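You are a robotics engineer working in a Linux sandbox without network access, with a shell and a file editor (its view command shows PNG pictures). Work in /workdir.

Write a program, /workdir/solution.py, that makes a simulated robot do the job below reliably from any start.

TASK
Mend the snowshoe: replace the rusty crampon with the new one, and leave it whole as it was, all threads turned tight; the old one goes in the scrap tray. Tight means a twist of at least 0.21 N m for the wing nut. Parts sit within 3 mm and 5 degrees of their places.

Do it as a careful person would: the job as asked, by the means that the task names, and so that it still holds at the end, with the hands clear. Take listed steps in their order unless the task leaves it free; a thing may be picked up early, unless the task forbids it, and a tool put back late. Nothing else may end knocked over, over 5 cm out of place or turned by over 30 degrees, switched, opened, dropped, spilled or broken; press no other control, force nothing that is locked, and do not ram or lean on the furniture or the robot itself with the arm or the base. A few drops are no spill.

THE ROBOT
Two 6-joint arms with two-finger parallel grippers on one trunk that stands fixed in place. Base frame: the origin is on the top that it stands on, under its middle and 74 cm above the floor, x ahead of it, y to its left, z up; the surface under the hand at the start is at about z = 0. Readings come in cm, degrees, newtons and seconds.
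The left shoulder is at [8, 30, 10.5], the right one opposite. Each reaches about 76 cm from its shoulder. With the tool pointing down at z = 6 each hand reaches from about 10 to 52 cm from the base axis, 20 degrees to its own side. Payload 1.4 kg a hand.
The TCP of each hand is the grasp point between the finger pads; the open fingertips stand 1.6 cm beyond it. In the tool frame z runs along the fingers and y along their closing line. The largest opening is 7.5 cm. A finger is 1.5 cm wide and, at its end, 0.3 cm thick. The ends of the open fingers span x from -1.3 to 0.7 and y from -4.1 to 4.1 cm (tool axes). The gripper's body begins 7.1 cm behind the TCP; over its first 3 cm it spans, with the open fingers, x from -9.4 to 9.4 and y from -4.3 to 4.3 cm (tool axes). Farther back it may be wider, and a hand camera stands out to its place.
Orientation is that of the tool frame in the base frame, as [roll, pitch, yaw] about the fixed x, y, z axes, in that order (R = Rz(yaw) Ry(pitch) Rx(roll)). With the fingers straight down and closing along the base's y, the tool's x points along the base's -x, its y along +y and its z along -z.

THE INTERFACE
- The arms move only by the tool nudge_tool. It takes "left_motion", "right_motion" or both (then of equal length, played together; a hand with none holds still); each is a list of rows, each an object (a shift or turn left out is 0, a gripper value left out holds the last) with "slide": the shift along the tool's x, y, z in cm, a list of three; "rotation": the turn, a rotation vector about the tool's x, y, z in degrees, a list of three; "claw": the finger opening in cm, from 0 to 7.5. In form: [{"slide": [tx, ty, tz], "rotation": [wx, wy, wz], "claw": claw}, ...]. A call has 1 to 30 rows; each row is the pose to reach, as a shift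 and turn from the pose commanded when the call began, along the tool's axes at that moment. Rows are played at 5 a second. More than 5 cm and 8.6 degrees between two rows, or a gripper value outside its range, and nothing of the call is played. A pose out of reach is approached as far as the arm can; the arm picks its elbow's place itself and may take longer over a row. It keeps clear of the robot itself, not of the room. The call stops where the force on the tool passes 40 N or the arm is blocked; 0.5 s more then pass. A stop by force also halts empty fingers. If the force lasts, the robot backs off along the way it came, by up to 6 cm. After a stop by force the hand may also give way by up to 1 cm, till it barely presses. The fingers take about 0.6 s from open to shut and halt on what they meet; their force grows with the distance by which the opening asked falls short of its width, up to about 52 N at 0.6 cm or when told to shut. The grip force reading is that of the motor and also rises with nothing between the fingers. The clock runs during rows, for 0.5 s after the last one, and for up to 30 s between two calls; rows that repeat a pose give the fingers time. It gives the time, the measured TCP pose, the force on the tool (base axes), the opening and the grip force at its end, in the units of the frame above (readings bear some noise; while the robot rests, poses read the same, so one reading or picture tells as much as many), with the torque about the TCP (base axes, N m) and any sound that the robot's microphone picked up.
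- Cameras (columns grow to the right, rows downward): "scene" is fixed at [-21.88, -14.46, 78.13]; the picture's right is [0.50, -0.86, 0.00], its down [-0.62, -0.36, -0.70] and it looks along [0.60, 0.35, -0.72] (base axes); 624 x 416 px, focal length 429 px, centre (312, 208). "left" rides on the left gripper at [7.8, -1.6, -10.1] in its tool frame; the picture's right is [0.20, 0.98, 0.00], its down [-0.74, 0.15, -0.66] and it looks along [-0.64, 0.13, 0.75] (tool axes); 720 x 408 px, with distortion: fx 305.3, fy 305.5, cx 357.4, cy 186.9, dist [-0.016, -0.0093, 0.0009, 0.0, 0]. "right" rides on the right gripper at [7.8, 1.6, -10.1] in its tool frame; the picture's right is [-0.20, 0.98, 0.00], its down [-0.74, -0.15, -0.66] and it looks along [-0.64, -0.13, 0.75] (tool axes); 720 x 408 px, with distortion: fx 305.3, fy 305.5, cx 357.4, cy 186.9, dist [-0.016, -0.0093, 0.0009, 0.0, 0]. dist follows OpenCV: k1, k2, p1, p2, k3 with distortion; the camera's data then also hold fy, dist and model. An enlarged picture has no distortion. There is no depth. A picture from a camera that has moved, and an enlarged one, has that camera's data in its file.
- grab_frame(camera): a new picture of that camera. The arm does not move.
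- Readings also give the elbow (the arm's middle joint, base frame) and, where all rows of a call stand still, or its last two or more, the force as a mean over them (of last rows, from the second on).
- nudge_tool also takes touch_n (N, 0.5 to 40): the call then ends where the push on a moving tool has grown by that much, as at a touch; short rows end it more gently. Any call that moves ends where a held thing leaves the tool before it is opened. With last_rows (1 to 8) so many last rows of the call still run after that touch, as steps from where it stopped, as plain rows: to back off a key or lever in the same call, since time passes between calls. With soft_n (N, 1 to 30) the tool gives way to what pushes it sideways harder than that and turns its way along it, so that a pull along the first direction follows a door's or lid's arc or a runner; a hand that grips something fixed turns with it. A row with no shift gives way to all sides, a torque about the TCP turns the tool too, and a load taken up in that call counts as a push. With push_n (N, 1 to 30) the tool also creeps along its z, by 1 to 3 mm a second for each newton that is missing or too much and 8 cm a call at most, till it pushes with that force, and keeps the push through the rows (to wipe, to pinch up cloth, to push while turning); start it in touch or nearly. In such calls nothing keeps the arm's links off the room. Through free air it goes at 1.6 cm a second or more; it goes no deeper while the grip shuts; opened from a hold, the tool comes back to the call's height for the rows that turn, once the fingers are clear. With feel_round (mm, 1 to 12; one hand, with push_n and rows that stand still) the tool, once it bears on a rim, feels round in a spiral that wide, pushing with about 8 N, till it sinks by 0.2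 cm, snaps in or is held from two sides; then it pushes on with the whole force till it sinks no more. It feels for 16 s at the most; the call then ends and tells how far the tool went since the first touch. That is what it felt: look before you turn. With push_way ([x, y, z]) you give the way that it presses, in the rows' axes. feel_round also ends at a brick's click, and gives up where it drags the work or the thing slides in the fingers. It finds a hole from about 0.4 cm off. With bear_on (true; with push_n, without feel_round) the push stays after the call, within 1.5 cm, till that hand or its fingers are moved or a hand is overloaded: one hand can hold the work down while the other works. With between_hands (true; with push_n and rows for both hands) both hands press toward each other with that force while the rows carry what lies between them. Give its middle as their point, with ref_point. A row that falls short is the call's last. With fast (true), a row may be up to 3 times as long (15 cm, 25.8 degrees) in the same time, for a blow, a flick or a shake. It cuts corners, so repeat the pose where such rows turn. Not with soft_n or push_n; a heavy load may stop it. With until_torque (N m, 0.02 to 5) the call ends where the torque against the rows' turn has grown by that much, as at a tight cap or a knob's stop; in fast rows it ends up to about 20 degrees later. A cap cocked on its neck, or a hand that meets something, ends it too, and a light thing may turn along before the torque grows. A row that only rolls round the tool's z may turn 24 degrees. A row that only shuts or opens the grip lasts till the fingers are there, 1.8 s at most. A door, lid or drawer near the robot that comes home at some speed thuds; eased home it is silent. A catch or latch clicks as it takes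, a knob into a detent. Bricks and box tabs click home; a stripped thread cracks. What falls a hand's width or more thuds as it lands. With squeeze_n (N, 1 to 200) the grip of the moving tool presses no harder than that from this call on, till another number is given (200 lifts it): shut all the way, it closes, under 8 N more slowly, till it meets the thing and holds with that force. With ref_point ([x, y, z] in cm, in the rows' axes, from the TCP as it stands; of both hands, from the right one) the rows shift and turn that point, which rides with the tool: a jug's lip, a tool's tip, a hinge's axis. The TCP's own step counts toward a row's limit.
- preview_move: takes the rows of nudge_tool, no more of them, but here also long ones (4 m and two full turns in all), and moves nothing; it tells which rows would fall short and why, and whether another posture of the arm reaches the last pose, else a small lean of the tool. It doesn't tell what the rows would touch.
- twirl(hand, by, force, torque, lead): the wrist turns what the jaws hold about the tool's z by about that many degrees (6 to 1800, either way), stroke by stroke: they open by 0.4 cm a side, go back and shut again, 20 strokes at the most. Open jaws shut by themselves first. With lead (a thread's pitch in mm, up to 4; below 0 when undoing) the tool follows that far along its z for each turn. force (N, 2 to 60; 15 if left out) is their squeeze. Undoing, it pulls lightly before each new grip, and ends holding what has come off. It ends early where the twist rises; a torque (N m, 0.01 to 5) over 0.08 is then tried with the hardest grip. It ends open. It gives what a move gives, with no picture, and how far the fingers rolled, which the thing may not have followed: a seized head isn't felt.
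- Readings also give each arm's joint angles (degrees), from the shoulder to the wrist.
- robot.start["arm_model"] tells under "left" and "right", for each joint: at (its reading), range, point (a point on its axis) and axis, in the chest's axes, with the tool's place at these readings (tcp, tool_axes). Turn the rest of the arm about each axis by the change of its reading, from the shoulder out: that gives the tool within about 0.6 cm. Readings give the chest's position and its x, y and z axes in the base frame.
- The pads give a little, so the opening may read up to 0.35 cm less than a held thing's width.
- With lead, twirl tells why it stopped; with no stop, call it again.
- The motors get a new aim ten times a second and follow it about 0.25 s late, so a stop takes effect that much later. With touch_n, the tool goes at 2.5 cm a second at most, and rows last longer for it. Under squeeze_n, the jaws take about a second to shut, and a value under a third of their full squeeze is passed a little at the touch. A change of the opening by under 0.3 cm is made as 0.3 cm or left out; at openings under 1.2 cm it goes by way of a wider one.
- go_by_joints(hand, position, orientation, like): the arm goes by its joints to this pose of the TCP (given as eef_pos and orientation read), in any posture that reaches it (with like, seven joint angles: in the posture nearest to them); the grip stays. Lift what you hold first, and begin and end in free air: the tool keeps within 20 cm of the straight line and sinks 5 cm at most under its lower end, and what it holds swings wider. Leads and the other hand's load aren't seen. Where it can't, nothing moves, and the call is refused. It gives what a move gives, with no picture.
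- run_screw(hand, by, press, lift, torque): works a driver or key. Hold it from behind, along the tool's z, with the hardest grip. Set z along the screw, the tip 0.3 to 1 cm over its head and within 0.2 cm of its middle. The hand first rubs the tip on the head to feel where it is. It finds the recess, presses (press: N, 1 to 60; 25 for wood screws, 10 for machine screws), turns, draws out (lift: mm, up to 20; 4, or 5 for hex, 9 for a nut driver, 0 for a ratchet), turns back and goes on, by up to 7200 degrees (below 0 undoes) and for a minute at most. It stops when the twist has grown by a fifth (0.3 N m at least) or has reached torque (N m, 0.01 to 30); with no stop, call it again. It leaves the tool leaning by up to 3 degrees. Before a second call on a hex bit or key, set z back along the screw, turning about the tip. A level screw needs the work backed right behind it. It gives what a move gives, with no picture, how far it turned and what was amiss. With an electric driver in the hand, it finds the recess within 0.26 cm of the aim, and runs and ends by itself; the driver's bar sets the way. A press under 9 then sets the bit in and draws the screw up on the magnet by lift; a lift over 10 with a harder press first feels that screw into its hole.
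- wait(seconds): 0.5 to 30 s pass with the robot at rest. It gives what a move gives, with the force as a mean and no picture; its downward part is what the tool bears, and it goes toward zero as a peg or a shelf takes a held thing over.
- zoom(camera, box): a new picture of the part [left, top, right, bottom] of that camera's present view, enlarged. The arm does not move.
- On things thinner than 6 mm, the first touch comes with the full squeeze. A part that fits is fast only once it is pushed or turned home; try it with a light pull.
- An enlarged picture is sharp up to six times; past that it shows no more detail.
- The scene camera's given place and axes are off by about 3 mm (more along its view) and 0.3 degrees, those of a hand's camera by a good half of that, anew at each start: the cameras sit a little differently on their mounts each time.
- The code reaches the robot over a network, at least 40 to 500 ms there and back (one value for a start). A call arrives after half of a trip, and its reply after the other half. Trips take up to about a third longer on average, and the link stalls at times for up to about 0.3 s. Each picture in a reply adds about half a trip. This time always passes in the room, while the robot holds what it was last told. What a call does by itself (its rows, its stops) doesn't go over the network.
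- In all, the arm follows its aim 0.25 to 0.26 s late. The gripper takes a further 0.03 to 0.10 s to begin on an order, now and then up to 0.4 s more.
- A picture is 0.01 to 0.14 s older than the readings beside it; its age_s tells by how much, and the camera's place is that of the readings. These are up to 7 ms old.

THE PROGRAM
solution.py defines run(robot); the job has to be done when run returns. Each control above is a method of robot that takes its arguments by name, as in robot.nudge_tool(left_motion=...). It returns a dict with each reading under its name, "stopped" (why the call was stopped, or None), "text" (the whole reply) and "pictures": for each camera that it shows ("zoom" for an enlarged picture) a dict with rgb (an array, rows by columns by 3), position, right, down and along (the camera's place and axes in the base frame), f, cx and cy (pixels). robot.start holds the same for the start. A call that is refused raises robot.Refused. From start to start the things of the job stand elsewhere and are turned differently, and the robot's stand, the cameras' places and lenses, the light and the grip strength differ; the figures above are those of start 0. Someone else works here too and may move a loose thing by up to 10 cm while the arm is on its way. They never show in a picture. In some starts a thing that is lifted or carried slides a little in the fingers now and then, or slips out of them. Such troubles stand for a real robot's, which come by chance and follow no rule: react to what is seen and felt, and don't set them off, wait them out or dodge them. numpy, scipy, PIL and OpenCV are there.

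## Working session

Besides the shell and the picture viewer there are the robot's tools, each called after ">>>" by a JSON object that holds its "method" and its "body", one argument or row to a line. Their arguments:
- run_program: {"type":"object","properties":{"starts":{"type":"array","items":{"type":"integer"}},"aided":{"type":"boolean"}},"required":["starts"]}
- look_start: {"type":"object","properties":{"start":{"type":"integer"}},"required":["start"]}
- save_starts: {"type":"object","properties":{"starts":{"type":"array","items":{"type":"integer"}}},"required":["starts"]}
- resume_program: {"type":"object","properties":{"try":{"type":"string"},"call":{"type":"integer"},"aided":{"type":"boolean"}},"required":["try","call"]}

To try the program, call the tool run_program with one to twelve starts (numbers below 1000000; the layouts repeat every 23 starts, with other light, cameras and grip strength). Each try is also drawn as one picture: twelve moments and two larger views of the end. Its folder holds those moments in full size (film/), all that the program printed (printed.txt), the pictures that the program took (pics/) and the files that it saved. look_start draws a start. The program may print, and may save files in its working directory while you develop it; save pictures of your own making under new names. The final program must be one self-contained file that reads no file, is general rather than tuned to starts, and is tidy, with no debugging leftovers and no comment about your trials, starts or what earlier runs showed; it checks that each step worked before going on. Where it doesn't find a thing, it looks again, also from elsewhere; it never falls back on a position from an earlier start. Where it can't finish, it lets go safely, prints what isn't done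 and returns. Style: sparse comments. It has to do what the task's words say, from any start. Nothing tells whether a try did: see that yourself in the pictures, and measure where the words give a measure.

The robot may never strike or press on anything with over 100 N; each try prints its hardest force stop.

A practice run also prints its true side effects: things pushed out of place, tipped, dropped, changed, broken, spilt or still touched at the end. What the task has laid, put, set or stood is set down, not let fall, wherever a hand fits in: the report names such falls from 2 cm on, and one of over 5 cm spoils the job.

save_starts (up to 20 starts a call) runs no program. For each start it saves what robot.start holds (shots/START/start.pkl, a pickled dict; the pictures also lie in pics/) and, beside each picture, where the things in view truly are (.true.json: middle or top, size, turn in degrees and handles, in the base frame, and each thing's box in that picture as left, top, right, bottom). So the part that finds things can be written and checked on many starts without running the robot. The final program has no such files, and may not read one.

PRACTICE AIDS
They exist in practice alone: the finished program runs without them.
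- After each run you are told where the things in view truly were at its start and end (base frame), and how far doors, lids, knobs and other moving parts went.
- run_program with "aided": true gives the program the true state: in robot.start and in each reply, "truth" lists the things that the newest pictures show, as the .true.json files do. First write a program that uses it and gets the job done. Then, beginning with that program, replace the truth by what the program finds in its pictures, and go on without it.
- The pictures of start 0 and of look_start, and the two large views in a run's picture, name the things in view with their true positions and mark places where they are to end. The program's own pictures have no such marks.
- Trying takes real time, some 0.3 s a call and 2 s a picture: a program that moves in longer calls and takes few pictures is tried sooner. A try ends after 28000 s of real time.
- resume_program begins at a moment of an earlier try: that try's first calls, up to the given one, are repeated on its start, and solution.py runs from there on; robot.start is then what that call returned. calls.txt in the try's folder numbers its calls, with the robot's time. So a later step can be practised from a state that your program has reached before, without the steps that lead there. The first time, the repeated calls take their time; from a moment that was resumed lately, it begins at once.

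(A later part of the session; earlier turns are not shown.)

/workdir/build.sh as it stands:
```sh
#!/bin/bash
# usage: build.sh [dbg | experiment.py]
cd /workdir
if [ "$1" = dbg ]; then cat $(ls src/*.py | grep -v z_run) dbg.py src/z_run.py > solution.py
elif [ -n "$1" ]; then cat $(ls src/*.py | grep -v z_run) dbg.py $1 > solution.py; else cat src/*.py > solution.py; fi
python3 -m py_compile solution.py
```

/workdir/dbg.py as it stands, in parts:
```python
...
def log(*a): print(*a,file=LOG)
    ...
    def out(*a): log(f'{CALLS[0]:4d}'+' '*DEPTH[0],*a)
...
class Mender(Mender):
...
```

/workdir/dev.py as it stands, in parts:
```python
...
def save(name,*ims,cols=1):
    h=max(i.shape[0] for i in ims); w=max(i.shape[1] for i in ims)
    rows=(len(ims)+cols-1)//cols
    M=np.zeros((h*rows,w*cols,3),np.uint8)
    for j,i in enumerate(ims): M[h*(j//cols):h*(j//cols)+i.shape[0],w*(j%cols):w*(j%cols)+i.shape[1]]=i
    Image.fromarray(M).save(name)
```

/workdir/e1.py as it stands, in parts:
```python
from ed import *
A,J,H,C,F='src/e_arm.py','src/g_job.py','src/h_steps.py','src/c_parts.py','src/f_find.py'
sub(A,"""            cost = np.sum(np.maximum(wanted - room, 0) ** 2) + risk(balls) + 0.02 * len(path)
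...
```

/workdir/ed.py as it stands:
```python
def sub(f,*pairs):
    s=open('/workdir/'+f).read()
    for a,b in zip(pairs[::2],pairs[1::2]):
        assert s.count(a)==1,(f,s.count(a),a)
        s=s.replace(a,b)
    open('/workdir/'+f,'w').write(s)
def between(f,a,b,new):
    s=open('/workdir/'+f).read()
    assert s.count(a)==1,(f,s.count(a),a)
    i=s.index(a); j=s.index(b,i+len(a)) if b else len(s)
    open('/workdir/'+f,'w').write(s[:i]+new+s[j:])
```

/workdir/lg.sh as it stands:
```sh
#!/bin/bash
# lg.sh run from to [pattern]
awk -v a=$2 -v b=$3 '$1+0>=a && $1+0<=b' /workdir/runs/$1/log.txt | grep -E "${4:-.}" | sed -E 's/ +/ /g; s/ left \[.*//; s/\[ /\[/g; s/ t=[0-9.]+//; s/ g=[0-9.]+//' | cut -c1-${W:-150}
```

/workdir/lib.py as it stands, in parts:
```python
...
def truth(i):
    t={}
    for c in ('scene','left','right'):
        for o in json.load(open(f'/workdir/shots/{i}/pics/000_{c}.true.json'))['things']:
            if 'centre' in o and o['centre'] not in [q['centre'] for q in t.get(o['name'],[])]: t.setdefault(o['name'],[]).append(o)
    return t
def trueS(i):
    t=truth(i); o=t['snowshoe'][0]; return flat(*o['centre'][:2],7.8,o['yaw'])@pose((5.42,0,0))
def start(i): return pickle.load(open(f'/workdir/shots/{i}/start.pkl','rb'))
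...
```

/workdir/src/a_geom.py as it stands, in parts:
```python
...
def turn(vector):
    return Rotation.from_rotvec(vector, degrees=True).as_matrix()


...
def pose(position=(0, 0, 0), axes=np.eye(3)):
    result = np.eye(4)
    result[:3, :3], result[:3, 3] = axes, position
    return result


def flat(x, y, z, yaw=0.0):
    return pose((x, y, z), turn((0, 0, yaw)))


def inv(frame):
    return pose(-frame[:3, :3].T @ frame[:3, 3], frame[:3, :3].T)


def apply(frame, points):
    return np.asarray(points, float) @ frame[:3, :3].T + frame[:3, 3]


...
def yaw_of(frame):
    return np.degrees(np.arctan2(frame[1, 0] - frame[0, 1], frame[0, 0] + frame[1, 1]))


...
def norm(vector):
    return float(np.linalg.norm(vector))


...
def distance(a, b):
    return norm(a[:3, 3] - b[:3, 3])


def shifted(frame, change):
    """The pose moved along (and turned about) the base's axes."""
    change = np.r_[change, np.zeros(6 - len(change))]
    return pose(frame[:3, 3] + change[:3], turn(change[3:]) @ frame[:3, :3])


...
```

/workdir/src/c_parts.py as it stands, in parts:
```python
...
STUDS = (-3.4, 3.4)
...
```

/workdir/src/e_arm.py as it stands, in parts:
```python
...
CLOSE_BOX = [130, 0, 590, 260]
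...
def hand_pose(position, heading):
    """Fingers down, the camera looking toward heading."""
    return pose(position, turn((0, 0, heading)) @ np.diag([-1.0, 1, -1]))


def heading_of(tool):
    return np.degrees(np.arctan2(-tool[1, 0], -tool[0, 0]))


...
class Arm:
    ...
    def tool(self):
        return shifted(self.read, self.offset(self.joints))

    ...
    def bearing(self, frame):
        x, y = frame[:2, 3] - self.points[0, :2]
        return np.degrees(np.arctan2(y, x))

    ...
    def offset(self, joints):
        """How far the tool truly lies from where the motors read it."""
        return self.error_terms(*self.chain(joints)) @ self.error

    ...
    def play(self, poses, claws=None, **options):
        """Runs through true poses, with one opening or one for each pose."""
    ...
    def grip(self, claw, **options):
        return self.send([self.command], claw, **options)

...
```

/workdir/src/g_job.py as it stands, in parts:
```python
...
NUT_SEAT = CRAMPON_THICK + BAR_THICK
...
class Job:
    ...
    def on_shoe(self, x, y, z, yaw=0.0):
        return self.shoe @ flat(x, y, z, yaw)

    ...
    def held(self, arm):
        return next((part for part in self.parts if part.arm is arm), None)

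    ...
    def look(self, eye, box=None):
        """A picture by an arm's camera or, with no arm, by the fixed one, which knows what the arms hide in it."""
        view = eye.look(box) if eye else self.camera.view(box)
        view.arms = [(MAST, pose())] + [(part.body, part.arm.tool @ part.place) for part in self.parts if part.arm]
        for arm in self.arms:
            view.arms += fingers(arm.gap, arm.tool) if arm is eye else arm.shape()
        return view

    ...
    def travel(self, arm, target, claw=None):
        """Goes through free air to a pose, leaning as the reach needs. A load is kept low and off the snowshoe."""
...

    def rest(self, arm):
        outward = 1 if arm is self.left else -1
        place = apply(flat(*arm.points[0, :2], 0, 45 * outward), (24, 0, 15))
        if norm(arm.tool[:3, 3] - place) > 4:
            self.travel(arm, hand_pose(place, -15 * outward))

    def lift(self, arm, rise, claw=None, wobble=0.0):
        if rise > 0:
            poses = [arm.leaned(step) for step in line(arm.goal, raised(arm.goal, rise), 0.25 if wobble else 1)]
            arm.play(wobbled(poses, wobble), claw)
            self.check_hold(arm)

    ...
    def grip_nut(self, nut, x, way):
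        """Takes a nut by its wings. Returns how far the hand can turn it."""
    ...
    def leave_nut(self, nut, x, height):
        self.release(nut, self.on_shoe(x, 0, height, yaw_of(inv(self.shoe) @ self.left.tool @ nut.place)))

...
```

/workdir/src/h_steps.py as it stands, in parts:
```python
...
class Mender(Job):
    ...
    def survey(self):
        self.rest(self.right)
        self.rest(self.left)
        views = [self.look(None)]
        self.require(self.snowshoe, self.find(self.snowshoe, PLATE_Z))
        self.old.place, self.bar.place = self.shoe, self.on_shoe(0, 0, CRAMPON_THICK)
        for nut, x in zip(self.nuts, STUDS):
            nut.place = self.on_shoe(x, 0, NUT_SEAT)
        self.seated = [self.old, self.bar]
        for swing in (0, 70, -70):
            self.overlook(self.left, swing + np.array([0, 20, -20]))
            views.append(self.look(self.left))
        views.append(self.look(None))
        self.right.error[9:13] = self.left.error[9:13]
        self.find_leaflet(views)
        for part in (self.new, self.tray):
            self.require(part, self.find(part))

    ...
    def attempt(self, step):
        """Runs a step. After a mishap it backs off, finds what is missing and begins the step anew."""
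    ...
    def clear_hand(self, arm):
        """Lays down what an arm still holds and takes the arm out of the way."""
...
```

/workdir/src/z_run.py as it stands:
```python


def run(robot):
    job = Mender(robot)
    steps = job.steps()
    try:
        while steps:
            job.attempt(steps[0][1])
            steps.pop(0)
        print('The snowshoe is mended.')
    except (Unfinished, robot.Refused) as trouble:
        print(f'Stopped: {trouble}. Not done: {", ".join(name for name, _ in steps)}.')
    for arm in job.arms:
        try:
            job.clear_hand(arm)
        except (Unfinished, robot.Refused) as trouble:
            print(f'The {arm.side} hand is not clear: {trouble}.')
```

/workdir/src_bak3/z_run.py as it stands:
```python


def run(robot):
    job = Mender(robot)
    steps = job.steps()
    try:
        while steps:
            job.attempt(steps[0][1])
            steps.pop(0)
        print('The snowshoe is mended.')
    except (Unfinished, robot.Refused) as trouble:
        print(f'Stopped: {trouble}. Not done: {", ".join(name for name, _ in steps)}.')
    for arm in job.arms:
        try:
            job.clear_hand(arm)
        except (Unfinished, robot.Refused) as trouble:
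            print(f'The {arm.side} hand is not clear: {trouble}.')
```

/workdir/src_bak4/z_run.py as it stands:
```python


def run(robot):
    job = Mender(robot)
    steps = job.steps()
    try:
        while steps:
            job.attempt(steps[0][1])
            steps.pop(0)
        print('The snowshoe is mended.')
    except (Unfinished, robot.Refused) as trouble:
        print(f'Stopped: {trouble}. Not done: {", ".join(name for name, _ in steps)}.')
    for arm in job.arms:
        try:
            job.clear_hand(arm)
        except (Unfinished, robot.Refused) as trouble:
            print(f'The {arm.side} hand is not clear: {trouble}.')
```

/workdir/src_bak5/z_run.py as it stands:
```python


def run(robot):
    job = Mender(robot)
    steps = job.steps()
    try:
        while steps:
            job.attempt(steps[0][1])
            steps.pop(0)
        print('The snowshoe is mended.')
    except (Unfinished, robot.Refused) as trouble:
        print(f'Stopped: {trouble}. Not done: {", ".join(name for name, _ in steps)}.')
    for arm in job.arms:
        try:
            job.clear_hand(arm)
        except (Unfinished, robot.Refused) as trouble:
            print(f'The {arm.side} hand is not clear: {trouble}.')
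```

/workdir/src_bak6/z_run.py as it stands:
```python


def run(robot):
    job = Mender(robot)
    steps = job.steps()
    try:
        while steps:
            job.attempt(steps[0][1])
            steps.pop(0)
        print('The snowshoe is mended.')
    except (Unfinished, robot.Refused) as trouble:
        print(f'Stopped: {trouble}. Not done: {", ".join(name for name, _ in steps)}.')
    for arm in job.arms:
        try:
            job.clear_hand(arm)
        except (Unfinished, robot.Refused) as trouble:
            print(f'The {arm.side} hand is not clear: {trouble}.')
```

```bash
cd /workdir && grep -A22 "tighten wing nut -3.4" runs/035_start322/log.txt | tail -3 | cut -c1-100; tail -32 runs/035_start322/log.txt | grep -E " \. l " | sed -E 's/ +/ /g' | cut -c1-380 | tail -14; cat runs/035_*/log.txt | grep -oE "\['[^]]*\]" | sed -E 's/[0-9.]+/N/g' | sort | uniq -c | sort -rn | head -8 | cut -c1-200
```

```text
 461    . l 1 at [-3.34  0.02  4.07] 4 lag [ 0.09 -0.13  0.09 -0.33  0.42 -0.09] t=910.2 F=[3.4, -2.
 462   . l 12 at [-3.39  0.14  4.66] -176 lag [ 0.09 -0.11  0.07  0.16  0.34 -0.61] t=913.2 F=[4.1, 
 463   !! not registered
 516 . l 12 at [-3.46 0.18 4.5 ] -177 lag [ 0.17 -0.09 -0.09 0.11 -0.01 -0.67] t=1025.9 F=[4.8, -2.1, 1.8] T=[0.04, 0.04, -0.06] gap=4.97 g=0.0 roll=73.5 
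 518 . l 2 at [-3.46 0.11 3.66] -177 lag [ 0.11 -0.03 0.04 0.1 0.14 -0.54] t=1027.8 F=[2.8, -2.1, 1.6] T=[0.03, 0.02, 0.0] gap=3.88 g=0.1 roll=73.4 
 519 . l 1 at [-3.46 0.13 3.66] -176 lag [ 0.13 -0.04 0.04 0.1 0.13 -0.34] t=1028.8 F=[0.4, -1.0, 0.7] T=[0.01, -0.06, -0.01] gap=2.88 g=52.1 roll=73.6 
 520 . l 24 at [-3.54 -0.02 3.66] 15 lag [0. 0. 0. 0. 0. 0.] t=1034.5 F=[-1.0, 2.1, 0.7] T=[0.12, 0.24, -0.06] gap=2.88 g=52.0 roll=-79.0 stopped in row 24 (left hand): the torque grew by the amount asked; the commanded pose is now the measured one 
 521 . l 1 at [-3.54 -0.04 3.66] 15 lag [-0.02 0.01 0. 0. -0.01 0.1 ] t=1035.5 F=[-1.7, 1.2, -1.2] T=[0.0, 0.01, -0.02] gap=3.88 g=0.1 roll=-78.9 
 522 . l 12 at [-3.22 0.16 4.45] -165 lag [-0.01 -0.24 -0.14 0.28 0.64 0.03] t=1038.5 F=[3.0, -2.6, 2.0] T=[0.03, 0.05, -0.05] gap=4.97 g=0.0 roll=85.5 
 524 . l 2 at [-3.2 0.15 3.41] -164 lag [-0.04 -0.25 -0.1 0.05 0.18 0.07] t=1040.6 F=[4.7, -2.5, 1.0] T=[0.05, 0.02, -0.04] gap=3.88 g=0.0 roll=86.2 
 525 . l 1 at [-3.21 0.13 3.4 ] -164 lag [-0.04 -0.23 -0.12 0.1 0.26 0.17] t=1041.6 F=[-1.1, -0.9, -0.2] T=[0.0, -0.04, -0.01] gap=2.9 g=51.8 roll=86.2 
 526 . l 26 at [-3.1 0.19 3.44] -176 lag [0. 0. 0. 0. 0. 0.] t=1043.0 F=[1.6, 0.3, 0.6] T=[0.04, -0.05, -0.02] gap=2.9 g=52.0 roll=74.0 stopped in row 3 (left hand): the torque grew by the amount asked; the commanded pose is now the measured one 
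 527 . l 1 at [-3.12 0.18 3.43] -176 lag [ 0.01 0.02 -0.01 0. 0. 0. ] t=1044.2 F=[0.5, 0.9, -0.1] T=[-0.01, -0.02, 0.01] gap=3.9 g=0.1 roll=74.0 
 528 . l 3 at [-3.07 0.12 5.77] -176 lag [-0.06 0.02 -0.25 0.13 0.15 -0. ] t=1045.3 F=[-1.5, 1.0, -2.0] T=[-0.02, 0.0, -0.01] gap=3.9 g=0.0 roll=74.0 
 529 . l 1 at [-3.07 0.13 6.05] -176 lag [-0.06 0.01 -0.2 0.13 0.15 0.01] t=1046.1 F=[-4.2, 1.7, -2.3] T=[-0.04, -0.03, 0.01] gap=3.9 g=0.0 roll=74.0 
 530 . l 16 at [-19.87 -30.46 7.09] 120 lag [ 0.22 0.12 -0.03 0.28 0.17 0.06] t=1049.9 F=[0.9, 0.9, -0.3] T=[0.11, 0.01, 0.07] gap=3.9 g=0.0 roll=-52.6 
      1 ['the right forearm leant on something, up to N N']
```

```bash
cd /workdir && for d in runs/035_* runs/034_*; do echo -n "${d#runs/}: "; grep -A1 -E "shut (rusty|new) crampon" $d/log.txt | grep -E " \. [lr] 1 " | sed -E 's/.* at \[ *([^]]*)\].*gap=([0-9.]+).*/(\1 | \2)/; s/ +/ /g' | tr '\n' ' '; echo; done | cut -c1-170
```

```text
035_start318: (-0.17 0.05 1.59 | 5.36) (21.08 -0.9 -6.23 | 5.36) 
035_start320: (-0.19 -0.03 1.59 | 5.36) (31.88 -11.31 -6.22 | 5.36) 
035_start322: (0.08 -0. 1.56 | 5.35) (23.11 8.71 -6.21 | 5.38) 
035_start323: (-0.07 -0. 1.64 | 5.35) (24.14 -2.17 -6.15 | 5.38) 
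035_start324: (-0.09 -0.05 1.68 | 5.35) (27.61 4.5 -6.25 | 5.38) (27.46 3.91 -6.24 | 5.38) (31.79 -14.78 -6.25 | 5.35) (27.04 -10.11 -6.23 | 5.35) 
035_start325: (0. -0. 1.61 | 5.35) (34.96 6.69 -6.22 | 5.35) (31.02 -0.6 -6.18 | 5.35) 
035_start326: (-0.12 -0.05 1.65 | 5.35) (36.02 -5.37 -6.19 | 5.35) (32.49 -6.39 -6.13 | 5.38) 
035_start327: (-0. -0.05 1.6 | 5.38) (28.81 -5.76 -6.2 | 5.38) 
035_start328: (-0.08 -0.04 1.58 | 5.36) (21.32 9.61 -6.09 | 5.37) (20. 12.72 -6.12 | 5.36) 
035_start329: (-0.11 -0.02 1.55 | 5.35) (24.58 11.37 -6.13 | 5.35) 
035_start330: (0.03 -0.07 1.57 | 5.36) (22.24 5.21 -6.2 | 5.36) 
035_start331: (0.01 -0.29 1.58 | 5.97) (-0.15 -0.1 1.59 | 5.34) (29.75 1.92 -6.08 | 5.38) 
034_start306: (-0.01 0.06 1.66 | 5.36) (24.92 11.05 -6.25 | 5.36) (24.18 9.44 -6.21 | 5.38) (0.09 -1.47 3.37 | 5.35) (0.41 -17.69 -6.23 | 5.36) 
034_start311: (-0. 0.09 1.65 | 5.36) (28.43 3.54 -6.13 | 5.35) (25.33 10.51 -6.16 | 5.37) 
034_start312: (-0. 0.01 1.55 | 5.35) (24.99 2.39 -6.25 | 5.35) 
034_start313: (-0.05 -0.01 1.58 | 5.34) (27.87 6.52 -6.15 | 5.38) (26.7 -9.91 -6.21 | 5.34) 
034_start314: (-0.1 -0. 1.65 | 5.35) (25.59 -4.28 -5.6 | 5.35) (24.63 7.52 -6.22 | 5.38) 
034_start315: (-0.06 -0.03 1.66 | 5.35) (27.16 -1.07 -6.21 | 5.38) (29.04 -1.95 -6.07 | 5.38) 
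034_start316: (0.02 0.02 1.69 | 5.36) (27.93 0.88 -6.09 | 5.36) 
034_start317: (-0.06 -0.07 1.63 | 5.36) (0.02 -0.01 1.59 | 5.36) (27.97 3.66 -6.24 | 5.36) (26.64 -8.85 -6.21 | 5.37) 
034_start318: (-0.03 0. 1.6 | 5.36) (21.21 -1.23 -6.27 | 5.36) (21.45 1.26 -6.26 | 5.36) (-0.55 -19.67 -7.27 | 5.36) 
034_start319: (0.1 -0.01 1.69 | 5.37) (19.53 17.1 -6.2 | 5.37) 
034_start320: (-0.09 -0.01 1.63 | 5.36) (26.98 -12.67 -6.15 | 5.36) 
034_start321: (-0.1 -0.12 1.64 | 5.35) (23.76 -1.82 -6.22 | 5.38) 
```

```bash
cd /workdir && grep -H -i "leant" runs/0{29,34,35}_*/log.txt | sed -E 's/ +/ /g; s/runs.//; s/.log.txt//; s/ lag \[[^]]*\]//' | cut -c1-260; R=$(grep -l -i leant runs/035_*/log.txt | cut -d/ -f2); N=$(grep -m1 -i leant runs/$R/log.txt | awk '{print $1}'); echo $R $N; W=210 ./lg.sh $R $((N-8)) $((N+6))
```

```text
029_start307: 1 . r 13 at [ 23. -46.89 14.98] 15 t=3.2 F=[2.9, -1.0, 0.8] T=[0.05, 0.01, -0.02] gap=7.5 g=0.0 roll=-51.3 ['the right forearm leant on something, up to 4 N']
035_start330: 1 . r 13 at [ 22.97 -46.93 15.04] 15 t=3.3 F=[3.5, -1.2, 0.4] T=[-0.04, 0.01, -0.06] gap=7.49 g=0.1 roll=-51.7 ['the right forearm leant on something, up to 5 N']
035_start330 1
 0 casts [0. 0. 0.] [0. 0. 0.] [0. 0. 0.]
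 0 survey
 0 rest right
 0 travel right
 0 route 14 0.0 0.3
 1 . r 13 at [22.97 -46.93 15.04] 15 lag [-0.02 0.03 0.04 0.14 0.25 0.1 ] F=[3.5, -1.2, 0.4] T=[-0.04, 0.01, -0.06] gap=7.49 roll=-51.7 ['the right forearm leant on something, up to 5 N']
 1 rest
 1 travel
 1 route 11 0.0 0.2
 2 . l 10 at [23.34 46.96 15.05] -15 lag [0.35 -0.02 0.05 0.22 0.05 0.4 ] F=[0.4, -1.1, -0.7] T=[0.07, -0.03, 0.06] gap=7.49 roll=-50.8 
 4 spots [([28.0, 15.0, -135.0], 0.7), ([35.0, 21.5, 42.0], 0.61)]
 5 lying 0.86 [27.54 14.92 7.87 0.38 -0.71 -135.35]
 5 found snowshoe [27.61 14.91 7.8 -0. -0. -135.36]
 5 overlook
 5 rest right
 5 travel 5
 5 route 19 0.0 0.8
 6 . l 18 at [0.05 -0.11 7.61] 101 lag [-0.08 0.03 0.12 -0.28 -0.05 0.16] F=[-2.8, 2.8, -1.0] T=[-0.04, -0.01, -0.07] gap=5.02 roll=0.1 
 7 learn 0.92 [0.44 -0.22 -0.15 0.52 -0.08 -1.35]
```

```bash
cd /workdir && ls runs/035_start330/film | head -20; ls runs/035_start330/pics | head -8; cat > t52.py <<'E'
from lib import *
r='/workdir/runs/035_start330/'
fs=sorted(glob.glob(r+'film/*.png'))[:2]+[r+'pics/000_scene.png',r+'pics/000_right.png']
ims=[cv2.resize(np.array(Image.open(f).convert('RGB')),(760,500)) for f in fs]
save('/workdir/v/a.png',*ims,cols=2)
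for i in (8,7,0,9):
    s=start(i); print(i,s['right_eef_pos'],s['right_elbow'],s['right_joint angles'],s['chest position'])
E
python t52.py; grep -il "leant" runs/*/log.txt runs/*/printed.txt 2>/dev/null | tr '\n' ' '
```

```text
00_0s.png
01_28s.png
02_54s.png
03_102s.png
04_150s.png
05_241s.png
06_338s.png
07_499s.png
08_587s.png
09_724s.png
10_850s.png
11_1030s.png
000_left.json
000_left.png
000_right.json
000_right.png
000_scene.json
000_scene.png
004_scene.json
004_scene.png
8 [38.86, -22.02, 12.06] [19.19, -27.2, 34.31] [11.9, 25.8, 0.0, 74.0, 81.4, 89.5, 11.8] [0.01, 0.02, 10.5]
7 [39.71, -29.65, 12.14] [19.63, -29.9, 34.2] [0.5, 26.2, 0.0, 73.4, 82.1, 89.7, -0.2] [0.0, -0.01, 10.48]
0 [39.85, -29.6, 12.76] [19.61, -29.89, 34.21] [0.5, 26.1, 0.0, 72.0, 83.0, 89.7, 0.4] [-0.01, 0.0, 10.5]
9 [39.78, -30.13, 12.81] [19.1, -30.0, 34.42] [-0.1, 25.0, 0.0, 73.3, 81.9, 90.3, 0.2] [0.0, -0.01, 10.52]
runs/029_start307/log.txt runs/035_start330/log.txt 
```

View /workdir/v/a.png

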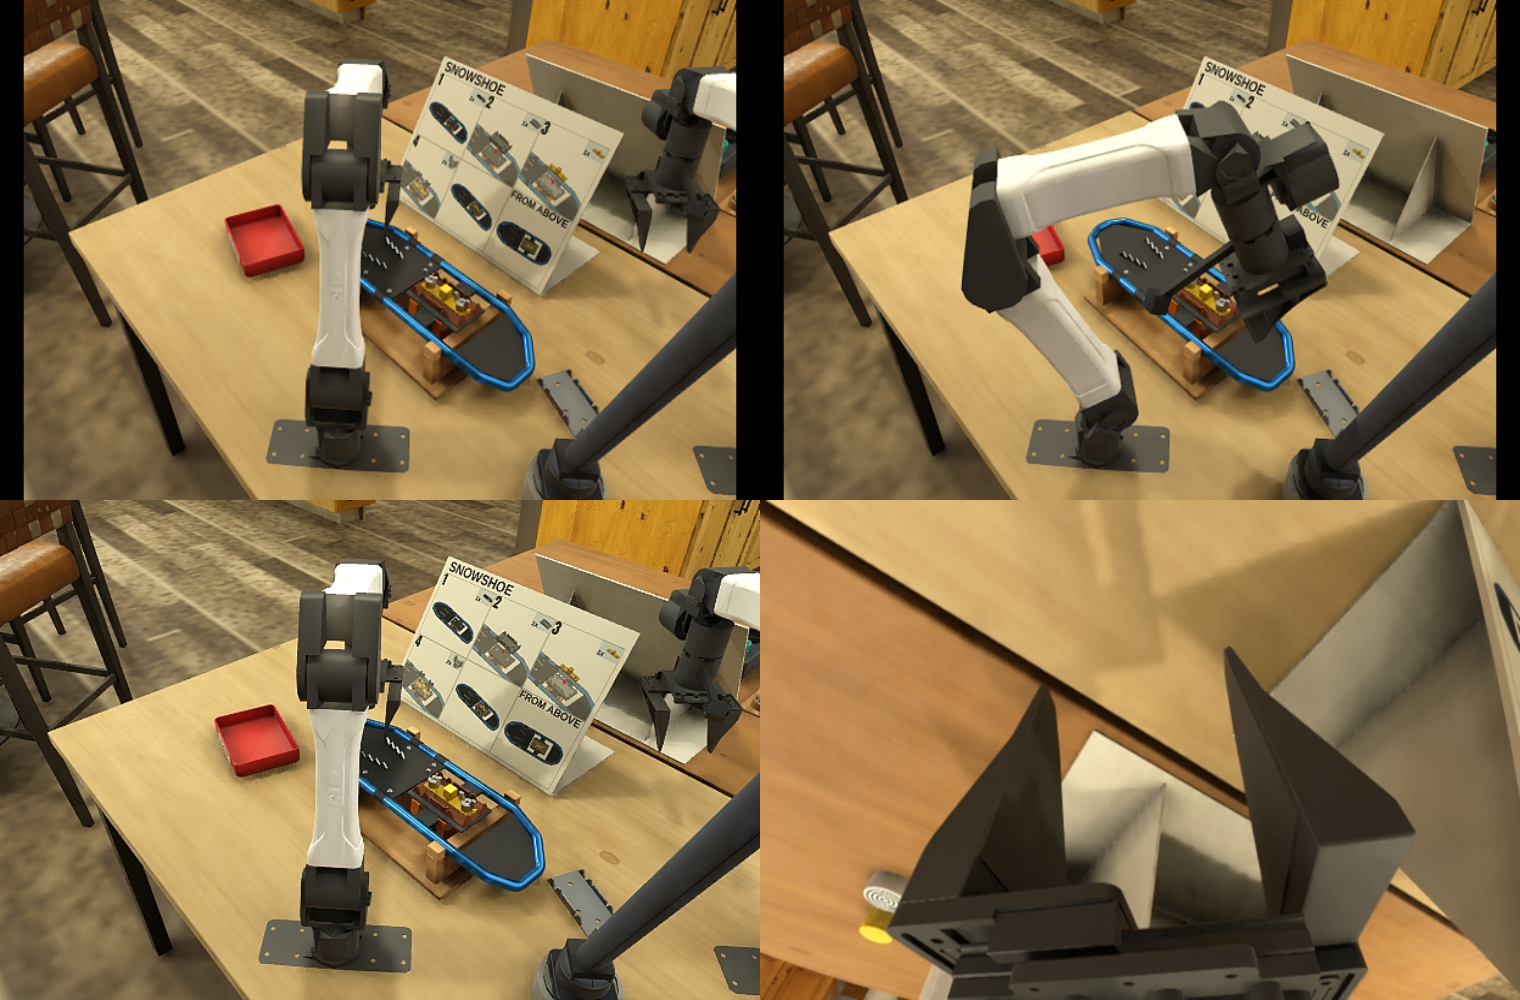

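```bash
cd /workdir && cat > t52.py <<'E'
from lib import *
for i in range(23):
    s=start(i); t=truth(i); print(i,np.round(s['right_eef_pos']),np.round(s['left_eef_pos']),round(yaw_of(trueS(i))),trueS(i)[:2,3].round(),[(k,o['centre'],o.get('size')) for k,v in t.items() for o in v if k not in('snowshoe','crampon','clamp bar','wing nut','rusty crampon','scrap tray','leaflet','scrap')])
E
python t52.py | cut -c1-220
```

```text
0 [ 40. -30.  13.] [40. 30. 13.] -135 [31. 12.] []
1 [ 40. -30.  12.] [40. 30. 12.] -90 [34. 20.] []
2 [ 40. -30.  12.] [40. 30. 11.] -90 [34. 10.] []
3 [ 40. -30.  12.] [40. 30. 12.] -90 [34. 20.] []
4 [ 40. -30.  12.] [40. 30. 11.] -90 [34. 10.] []
5 [ 40. -30.  13.] [40. 30. 12.] -90 [34. 20.] []
6 [ 24. -46.  13.] [40. 30. 12.] -135 [24.  5.] []
7 [ 40. -30.  12.] [40. 30. 12.] -135 [31. 12.] [('long tube', [71.1, -53.5, 8.3], [3.2, 3.0, 15.4])]
8 [ 39. -22.  12.] [40. 30. 12.] -135 [27. 15.] [('long tube', [67.6, -49.9, 8.3], [3.2, 3.0, 15.4])]
9 [ 40. -30.  13.] [40. 30. 12.] -135 [31. 12.] [('long tube', [71.1, -53.5, 8.3], [3.2, 3.0, 15.4])]
10 [ 40. -30.  12.] [40. 30. 11.] -135 [24.  5.] [('long tube', [64.1, -60.5, 8.3], [3.2, 3.0, 15.4])]
11 [ 40. -30.  12.] [40. 30. 12.] -90 [34. 10.] []
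12 [ 40. -30.  12.] [40. 30. 12.] -135 [27.  8.] [('long tube', [67.6, -57.0, 8.3], [3.2, 3.0, 15.4])]
13 [ 40. -30.  13.] [39. 30. 13.] -135 [31. 19.] [('long tube', [71.1, -46.4, 8.3], [3.2, 3.0, 15.4])]
14 [ 40. -30.  12.] [40. 30. 11.] -90 [34. 10.] []
15 [ 40. -30.  12.] [40. 30. 12.] -135 [31. 12.] []
16 [ 40. -30.  12.] [40. 29. 12.] -90 [34. 20.] []
17 [ 40. -30.  12.] [40. 30. 12.] -135 [31. 12.] []
18 [ 40. -30.  12.] [40. 30. 12.] -90 [34. 10.] []
19 [ 40. -30.  12.] [40. 30. 12.] -135 [31. 19.] [('long tube', [71.1, -46.4, 8.3], [3.2, 3.0, 15.4])]
20 [ 40. -30.  12.] [40. 30. 12.] -135 [24.  5.] [('long tube', [64.1, -60.5, 8.3], [3.2, 3.0, 15.4])]
21 [ 40. -30.  12.] [40. 30. 11.] -90 [34. 20.] []
22 [ 40. -30.  12.] [40. 30. 12.] -90 [34. 10.] []
```

View /workdir/runs/035_start330/film.png

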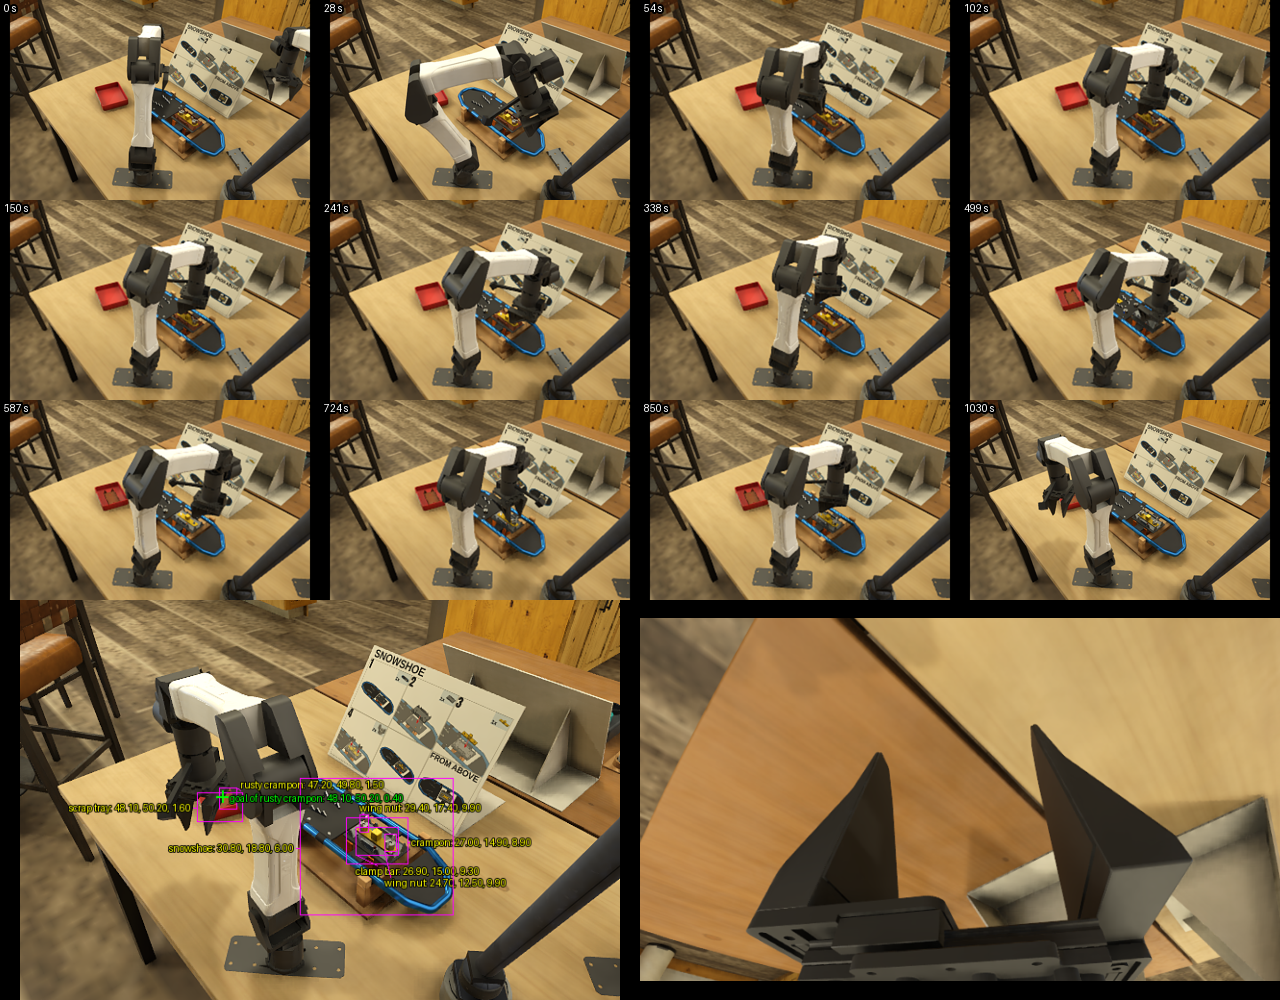

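```bash
cd /workdir && cat > exp_look.py <<'E'

def run(robot):
    job=Mender(robot); A=job.left
    for pos,head,pitch in (((26,10,30),-65,45),((24,8,32),-75,60)):
        hand=flat(*pos,head)@pose((0,0,0),turn((0,-pitch,0)))@hand_pose((0,0,0),0)
        job.travel(A,hand); robot.grab_frame(camera='left')
    job.rest(job.right); print(job.right.reply['text'][-200:]); robot.grab_frame(camera='left')
E
./build.sh exp_look.py
```

```text
(no output)
```

>>> {"method": "run_program", "body": {
  "starts": [330],
  "aided": true
}}

```text
start 330: the program ran to its end; ended at 7 s after 6 calls; force stops 0; side effects: none; picture: runs/036_start330/film.png
truly, at the start (base frame, cm): crampon middle [15.3, -4.2, 1.1], turned -157.0 degrees; clamp bar middle [27.2, 15.2, 9.3], turned -135.0 degrees; wing nut middle [29.6, 17.6, 9.9], turned -135.0 degrees; wing nut middle [24.8, 12.8, 9.9], turned -135.0 degrees; rusty crampon middle [27.2, 15.2, 8.9], turned -135.0 degrees; scrap top [48.1, 50.2, 0.4], turned -151.0 degrees; snowshoe middle [31.1, 19.0, 6.0], turned -135.0 degrees; scrap tray middle [48.1, 50.2, 1.6], turned -151.0 degrees; leaflet middle [59.2, 5.0, 13.3], turned -136.0 degrees; leaflet middle [69.7, -20.2, 13.3], turned 45.0 degrees; long tube middle [67.6, -49.9, 8.3], turned 45.0 degrees
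truly, at the end (base frame, cm): crampon middle [15.3, -4.2, 1.1], turned -157.0 degrees; clamp bar middle [27.2, 15.2, 9.3], turned -135.0 degrees; wing nut middle [29.6, 17.6, 9.9], turned -135.0 degrees; wing nut middle [24.8, 12.8, 9.9], turned -135.0 degrees; rusty crampon middle [27.2, 15.2, 8.9], turned -135.0 degrees; snowshoe middle [31.1, 19.0, 6.0], turned -135.0 degrees; leaflet middle [59.2, 5.0, 13.3], turned -136.0 degrees
]
right_elbow: [7.39, -31.01, 36.89]
right joints allow a turn about the tool's z of: [180.0, -60.0]
chest position: [0.02, 0.01, 10.52]
chest axes: [[1.0, 0.0, 0.0], [0.0, 1.0, 0.0], [0.0, 0.0, 1.0]]
```

```bash
cd /workdir && cat > t52.py <<'E'
from lib import *
r='/workdir/runs/036_start330/'
fs=[f for f in sorted(glob.glob(r+'pics/*left.png')) if '000_' not in f]; print(fs)
save('/workdir/v/a.png',*[np.array(Image.open(f).convert('RGB')) for f in fs[-3:]],cols=2)
E
python t52.py; cut -c1-260 runs/036_start330/log.txt | grep " \. " | sed -E 's/ +/ /g'
```

```text
['/workdir/runs/036_start330/pics/002_left.png', '/workdir/runs/036_start330/pics/004_left.png', '/workdir/runs/036_start330/pics/007_left.png']
 1 . l 11 at [25.99 10.19 29.96] -64 lag [-0.03 0.17 -0.01 0.3 0.54 0.75] t=2.9 F=[1.4, -1.0, 3.6] T=[0.03, 0.12, 0.0] gap=7.49 g=0.0 roll=-20.4 
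 2 . l 3 at [23.83 8. 31.93] -74 lag [-0.17 -0. -0.07 0.31 0.4 0.48] t=4.1 F=[0.0, 1.2, -1.7] T=[0.01, 0.0, 0.08] gap=7.49 g=0.1 roll=-22.4 
 3 . r 13 at [ 23.2 -47.02 15.03] 15 lag [ 0.21 -0.06 0.03 0.21 0.37 -0. ] t=7.4 F=[2.7, -1.3, 1.4] T=[0.02, 0.04, -0.04] gap=7.49 g=0.0 roll=-51.5 
```

View /workdir/v/a.png

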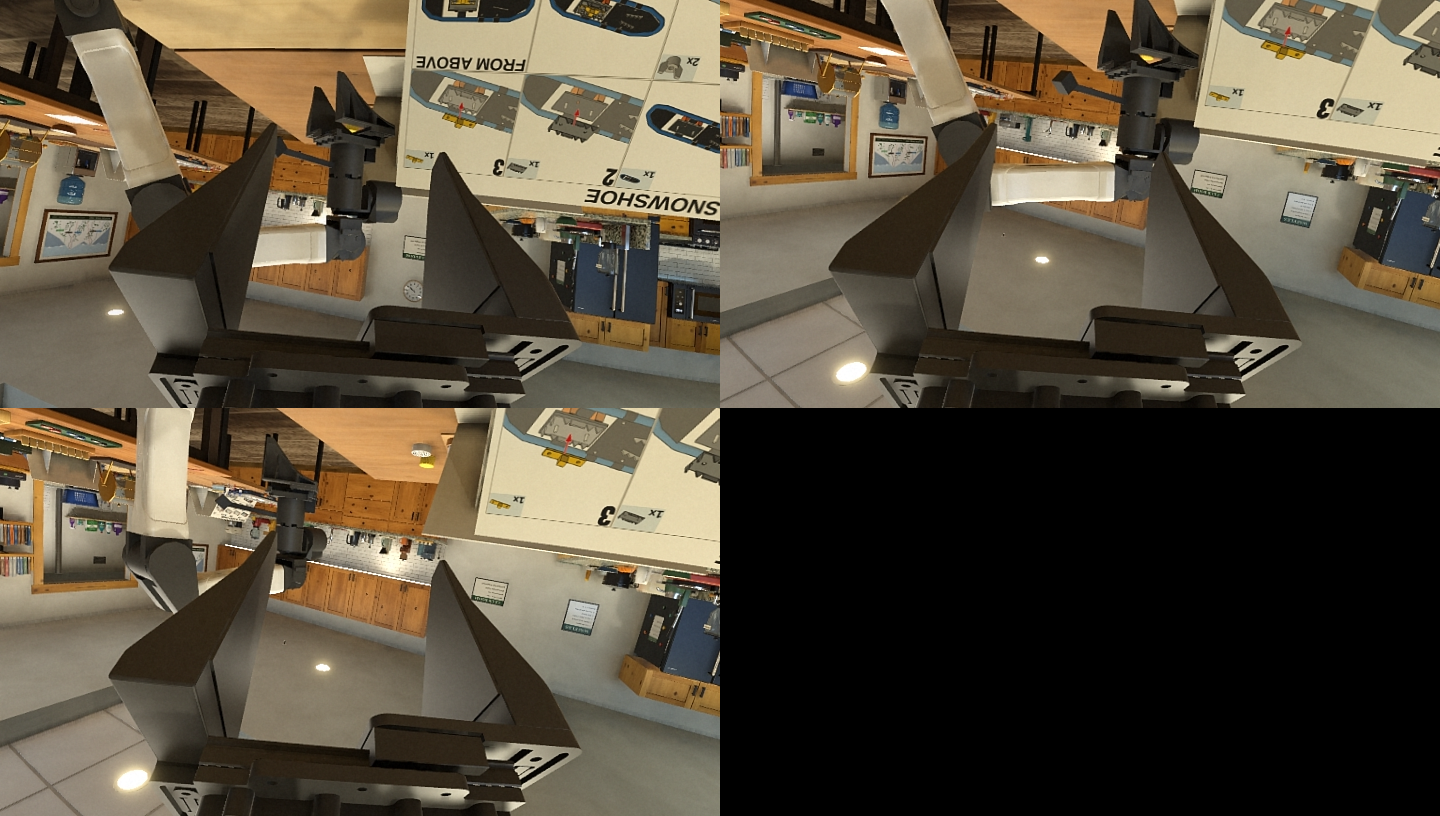

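```bash
cd /workdir && cat > e2.py <<'E'
from ed import *
J,H='src/g_job.py','src/h_steps.py'
sub(J,"""    def rest(self, arm):
        outward = 1 if arm is self.left else -1
        place = apply(flat(*arm.points[0, :2], 0, 45 * outward), (24, 0, 15))
        if norm(arm.tool[:3, 3] - place) > 4:
            self.travel(arm, hand_pose(place, -15 * outward))
""","""    def draw_in(self, arm, bearing, heading):
        hand = hand_pose(apply(flat(*arm.points[0, :2], 0, bearing), (24, 0, 15)), heading)
        if distance(arm.tool, hand) > 4:
            self.travel(arm, hand)

    def rest(self, arm):
        outward = 1 if arm is self.left else -1
        self.draw_in(arm, 45 * outward, -15 * outward)
""")
sub(H,"""        self.rest(self.right)
        self.rest(self.left)
        views = [self.look(None)]
""","""        for arm in (self.right, self.left):
            self.draw_in(arm, arm.bearing(arm.tool), heading_of(arm.tool))
            self.rest(arm)
        views = [self.look(None)]
""")
E
python e2.py && cat > exp_drop2.py <<'E'

def run(robot):
    job=Mender(robot); rng=np.random.default_rng(int(robot.start['pictures']['scene']['rgb'].sum())%100000)
    plan={job.nuts[0]:1,job.nuts[1]:1,job.bar:1}; when={p:rng.integers(0,8) for p in plan}
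    A=job.left
    def send(c,claws=None,f=A.send,**k):
        p=job.held(A)
        import inspect
        names=[s.function for s in inspect.stack()[:14]]
        if p in plan and plan[p] and claws is None and len(c)>1 and ('lift_clear' in names or 'carry_over' in names):
            when[p]-=1
            if when[p]<0:
                n=rng.integers(len(c)//2,len(c)); plan[p]-=1; c=(c+[c[-1]])[:n+2]
                at=(inv(job.shoe)@shifted(c[n],A.offset(A.joints))@p.place)[:3,3]
                log(f'{CALLS[0]:4d} DROP',p.name,at,'fast' if k.get('fast') else 'slow'); print('DROP',p.name,at.round(1))
                f(c,[None]*n+[p.grip.width+0.8]*(len(c)-n),**k); f([A.command]*2,p.grip.width+0.8); A.command=A.read
                A.reply=dict(A.reply); A.reply['left_finger_gap']=0.0
                return 'dropped'
        return f(c,claws,**k)
    A.send=send
    steps=job.steps()
    try:
        while steps:
            job.attempt(steps[0][1]); steps.pop(0)
        print('Done.',list(plan.values()))
        plan.clear()
        def yaw(x):
            t=robot.zoom(camera='left',box=CLOSE_BOX)['truth']; at=job.on_shoe(x,0,0)[:2,3]
            n=min([o for o in t if o['name']=='wing nut'],key=lambda o:norm(o['centre'][:2]-at))
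            return round(n['yaw']-[o for o in t if o['name']=='clamp bar'][0]['yaw'],1)
        for nut,x in zip(job.nuts,STUDS):
            job.grip_nut(nut,x,-1); out=[yaw(x)]; h=A.goal
            for a in (3,6,9,12,15,18):
                A.play([shifted(h,(0,0,0,0,0,-a))]*4); out.append((A.reply['left_ft_torque'][2],yaw(x)))
                if abs(out[-1][0])>0.45: break
            A.command=A.read; job.leave_nut(nut,x,NUT_SEAT); job.lift(A,3); print('twist',out)
    except (Unfinished,robot.Refused) as t: print('Stopped',t,len(steps),list(plan.values()))
    for arm in job.arms:
        try: job.clear_hand(arm)
        except (Unfinished,robot.Refused) as t: print('not clear',t)
E
./build.sh exp_drop2.py
```

```text
(no output)
```

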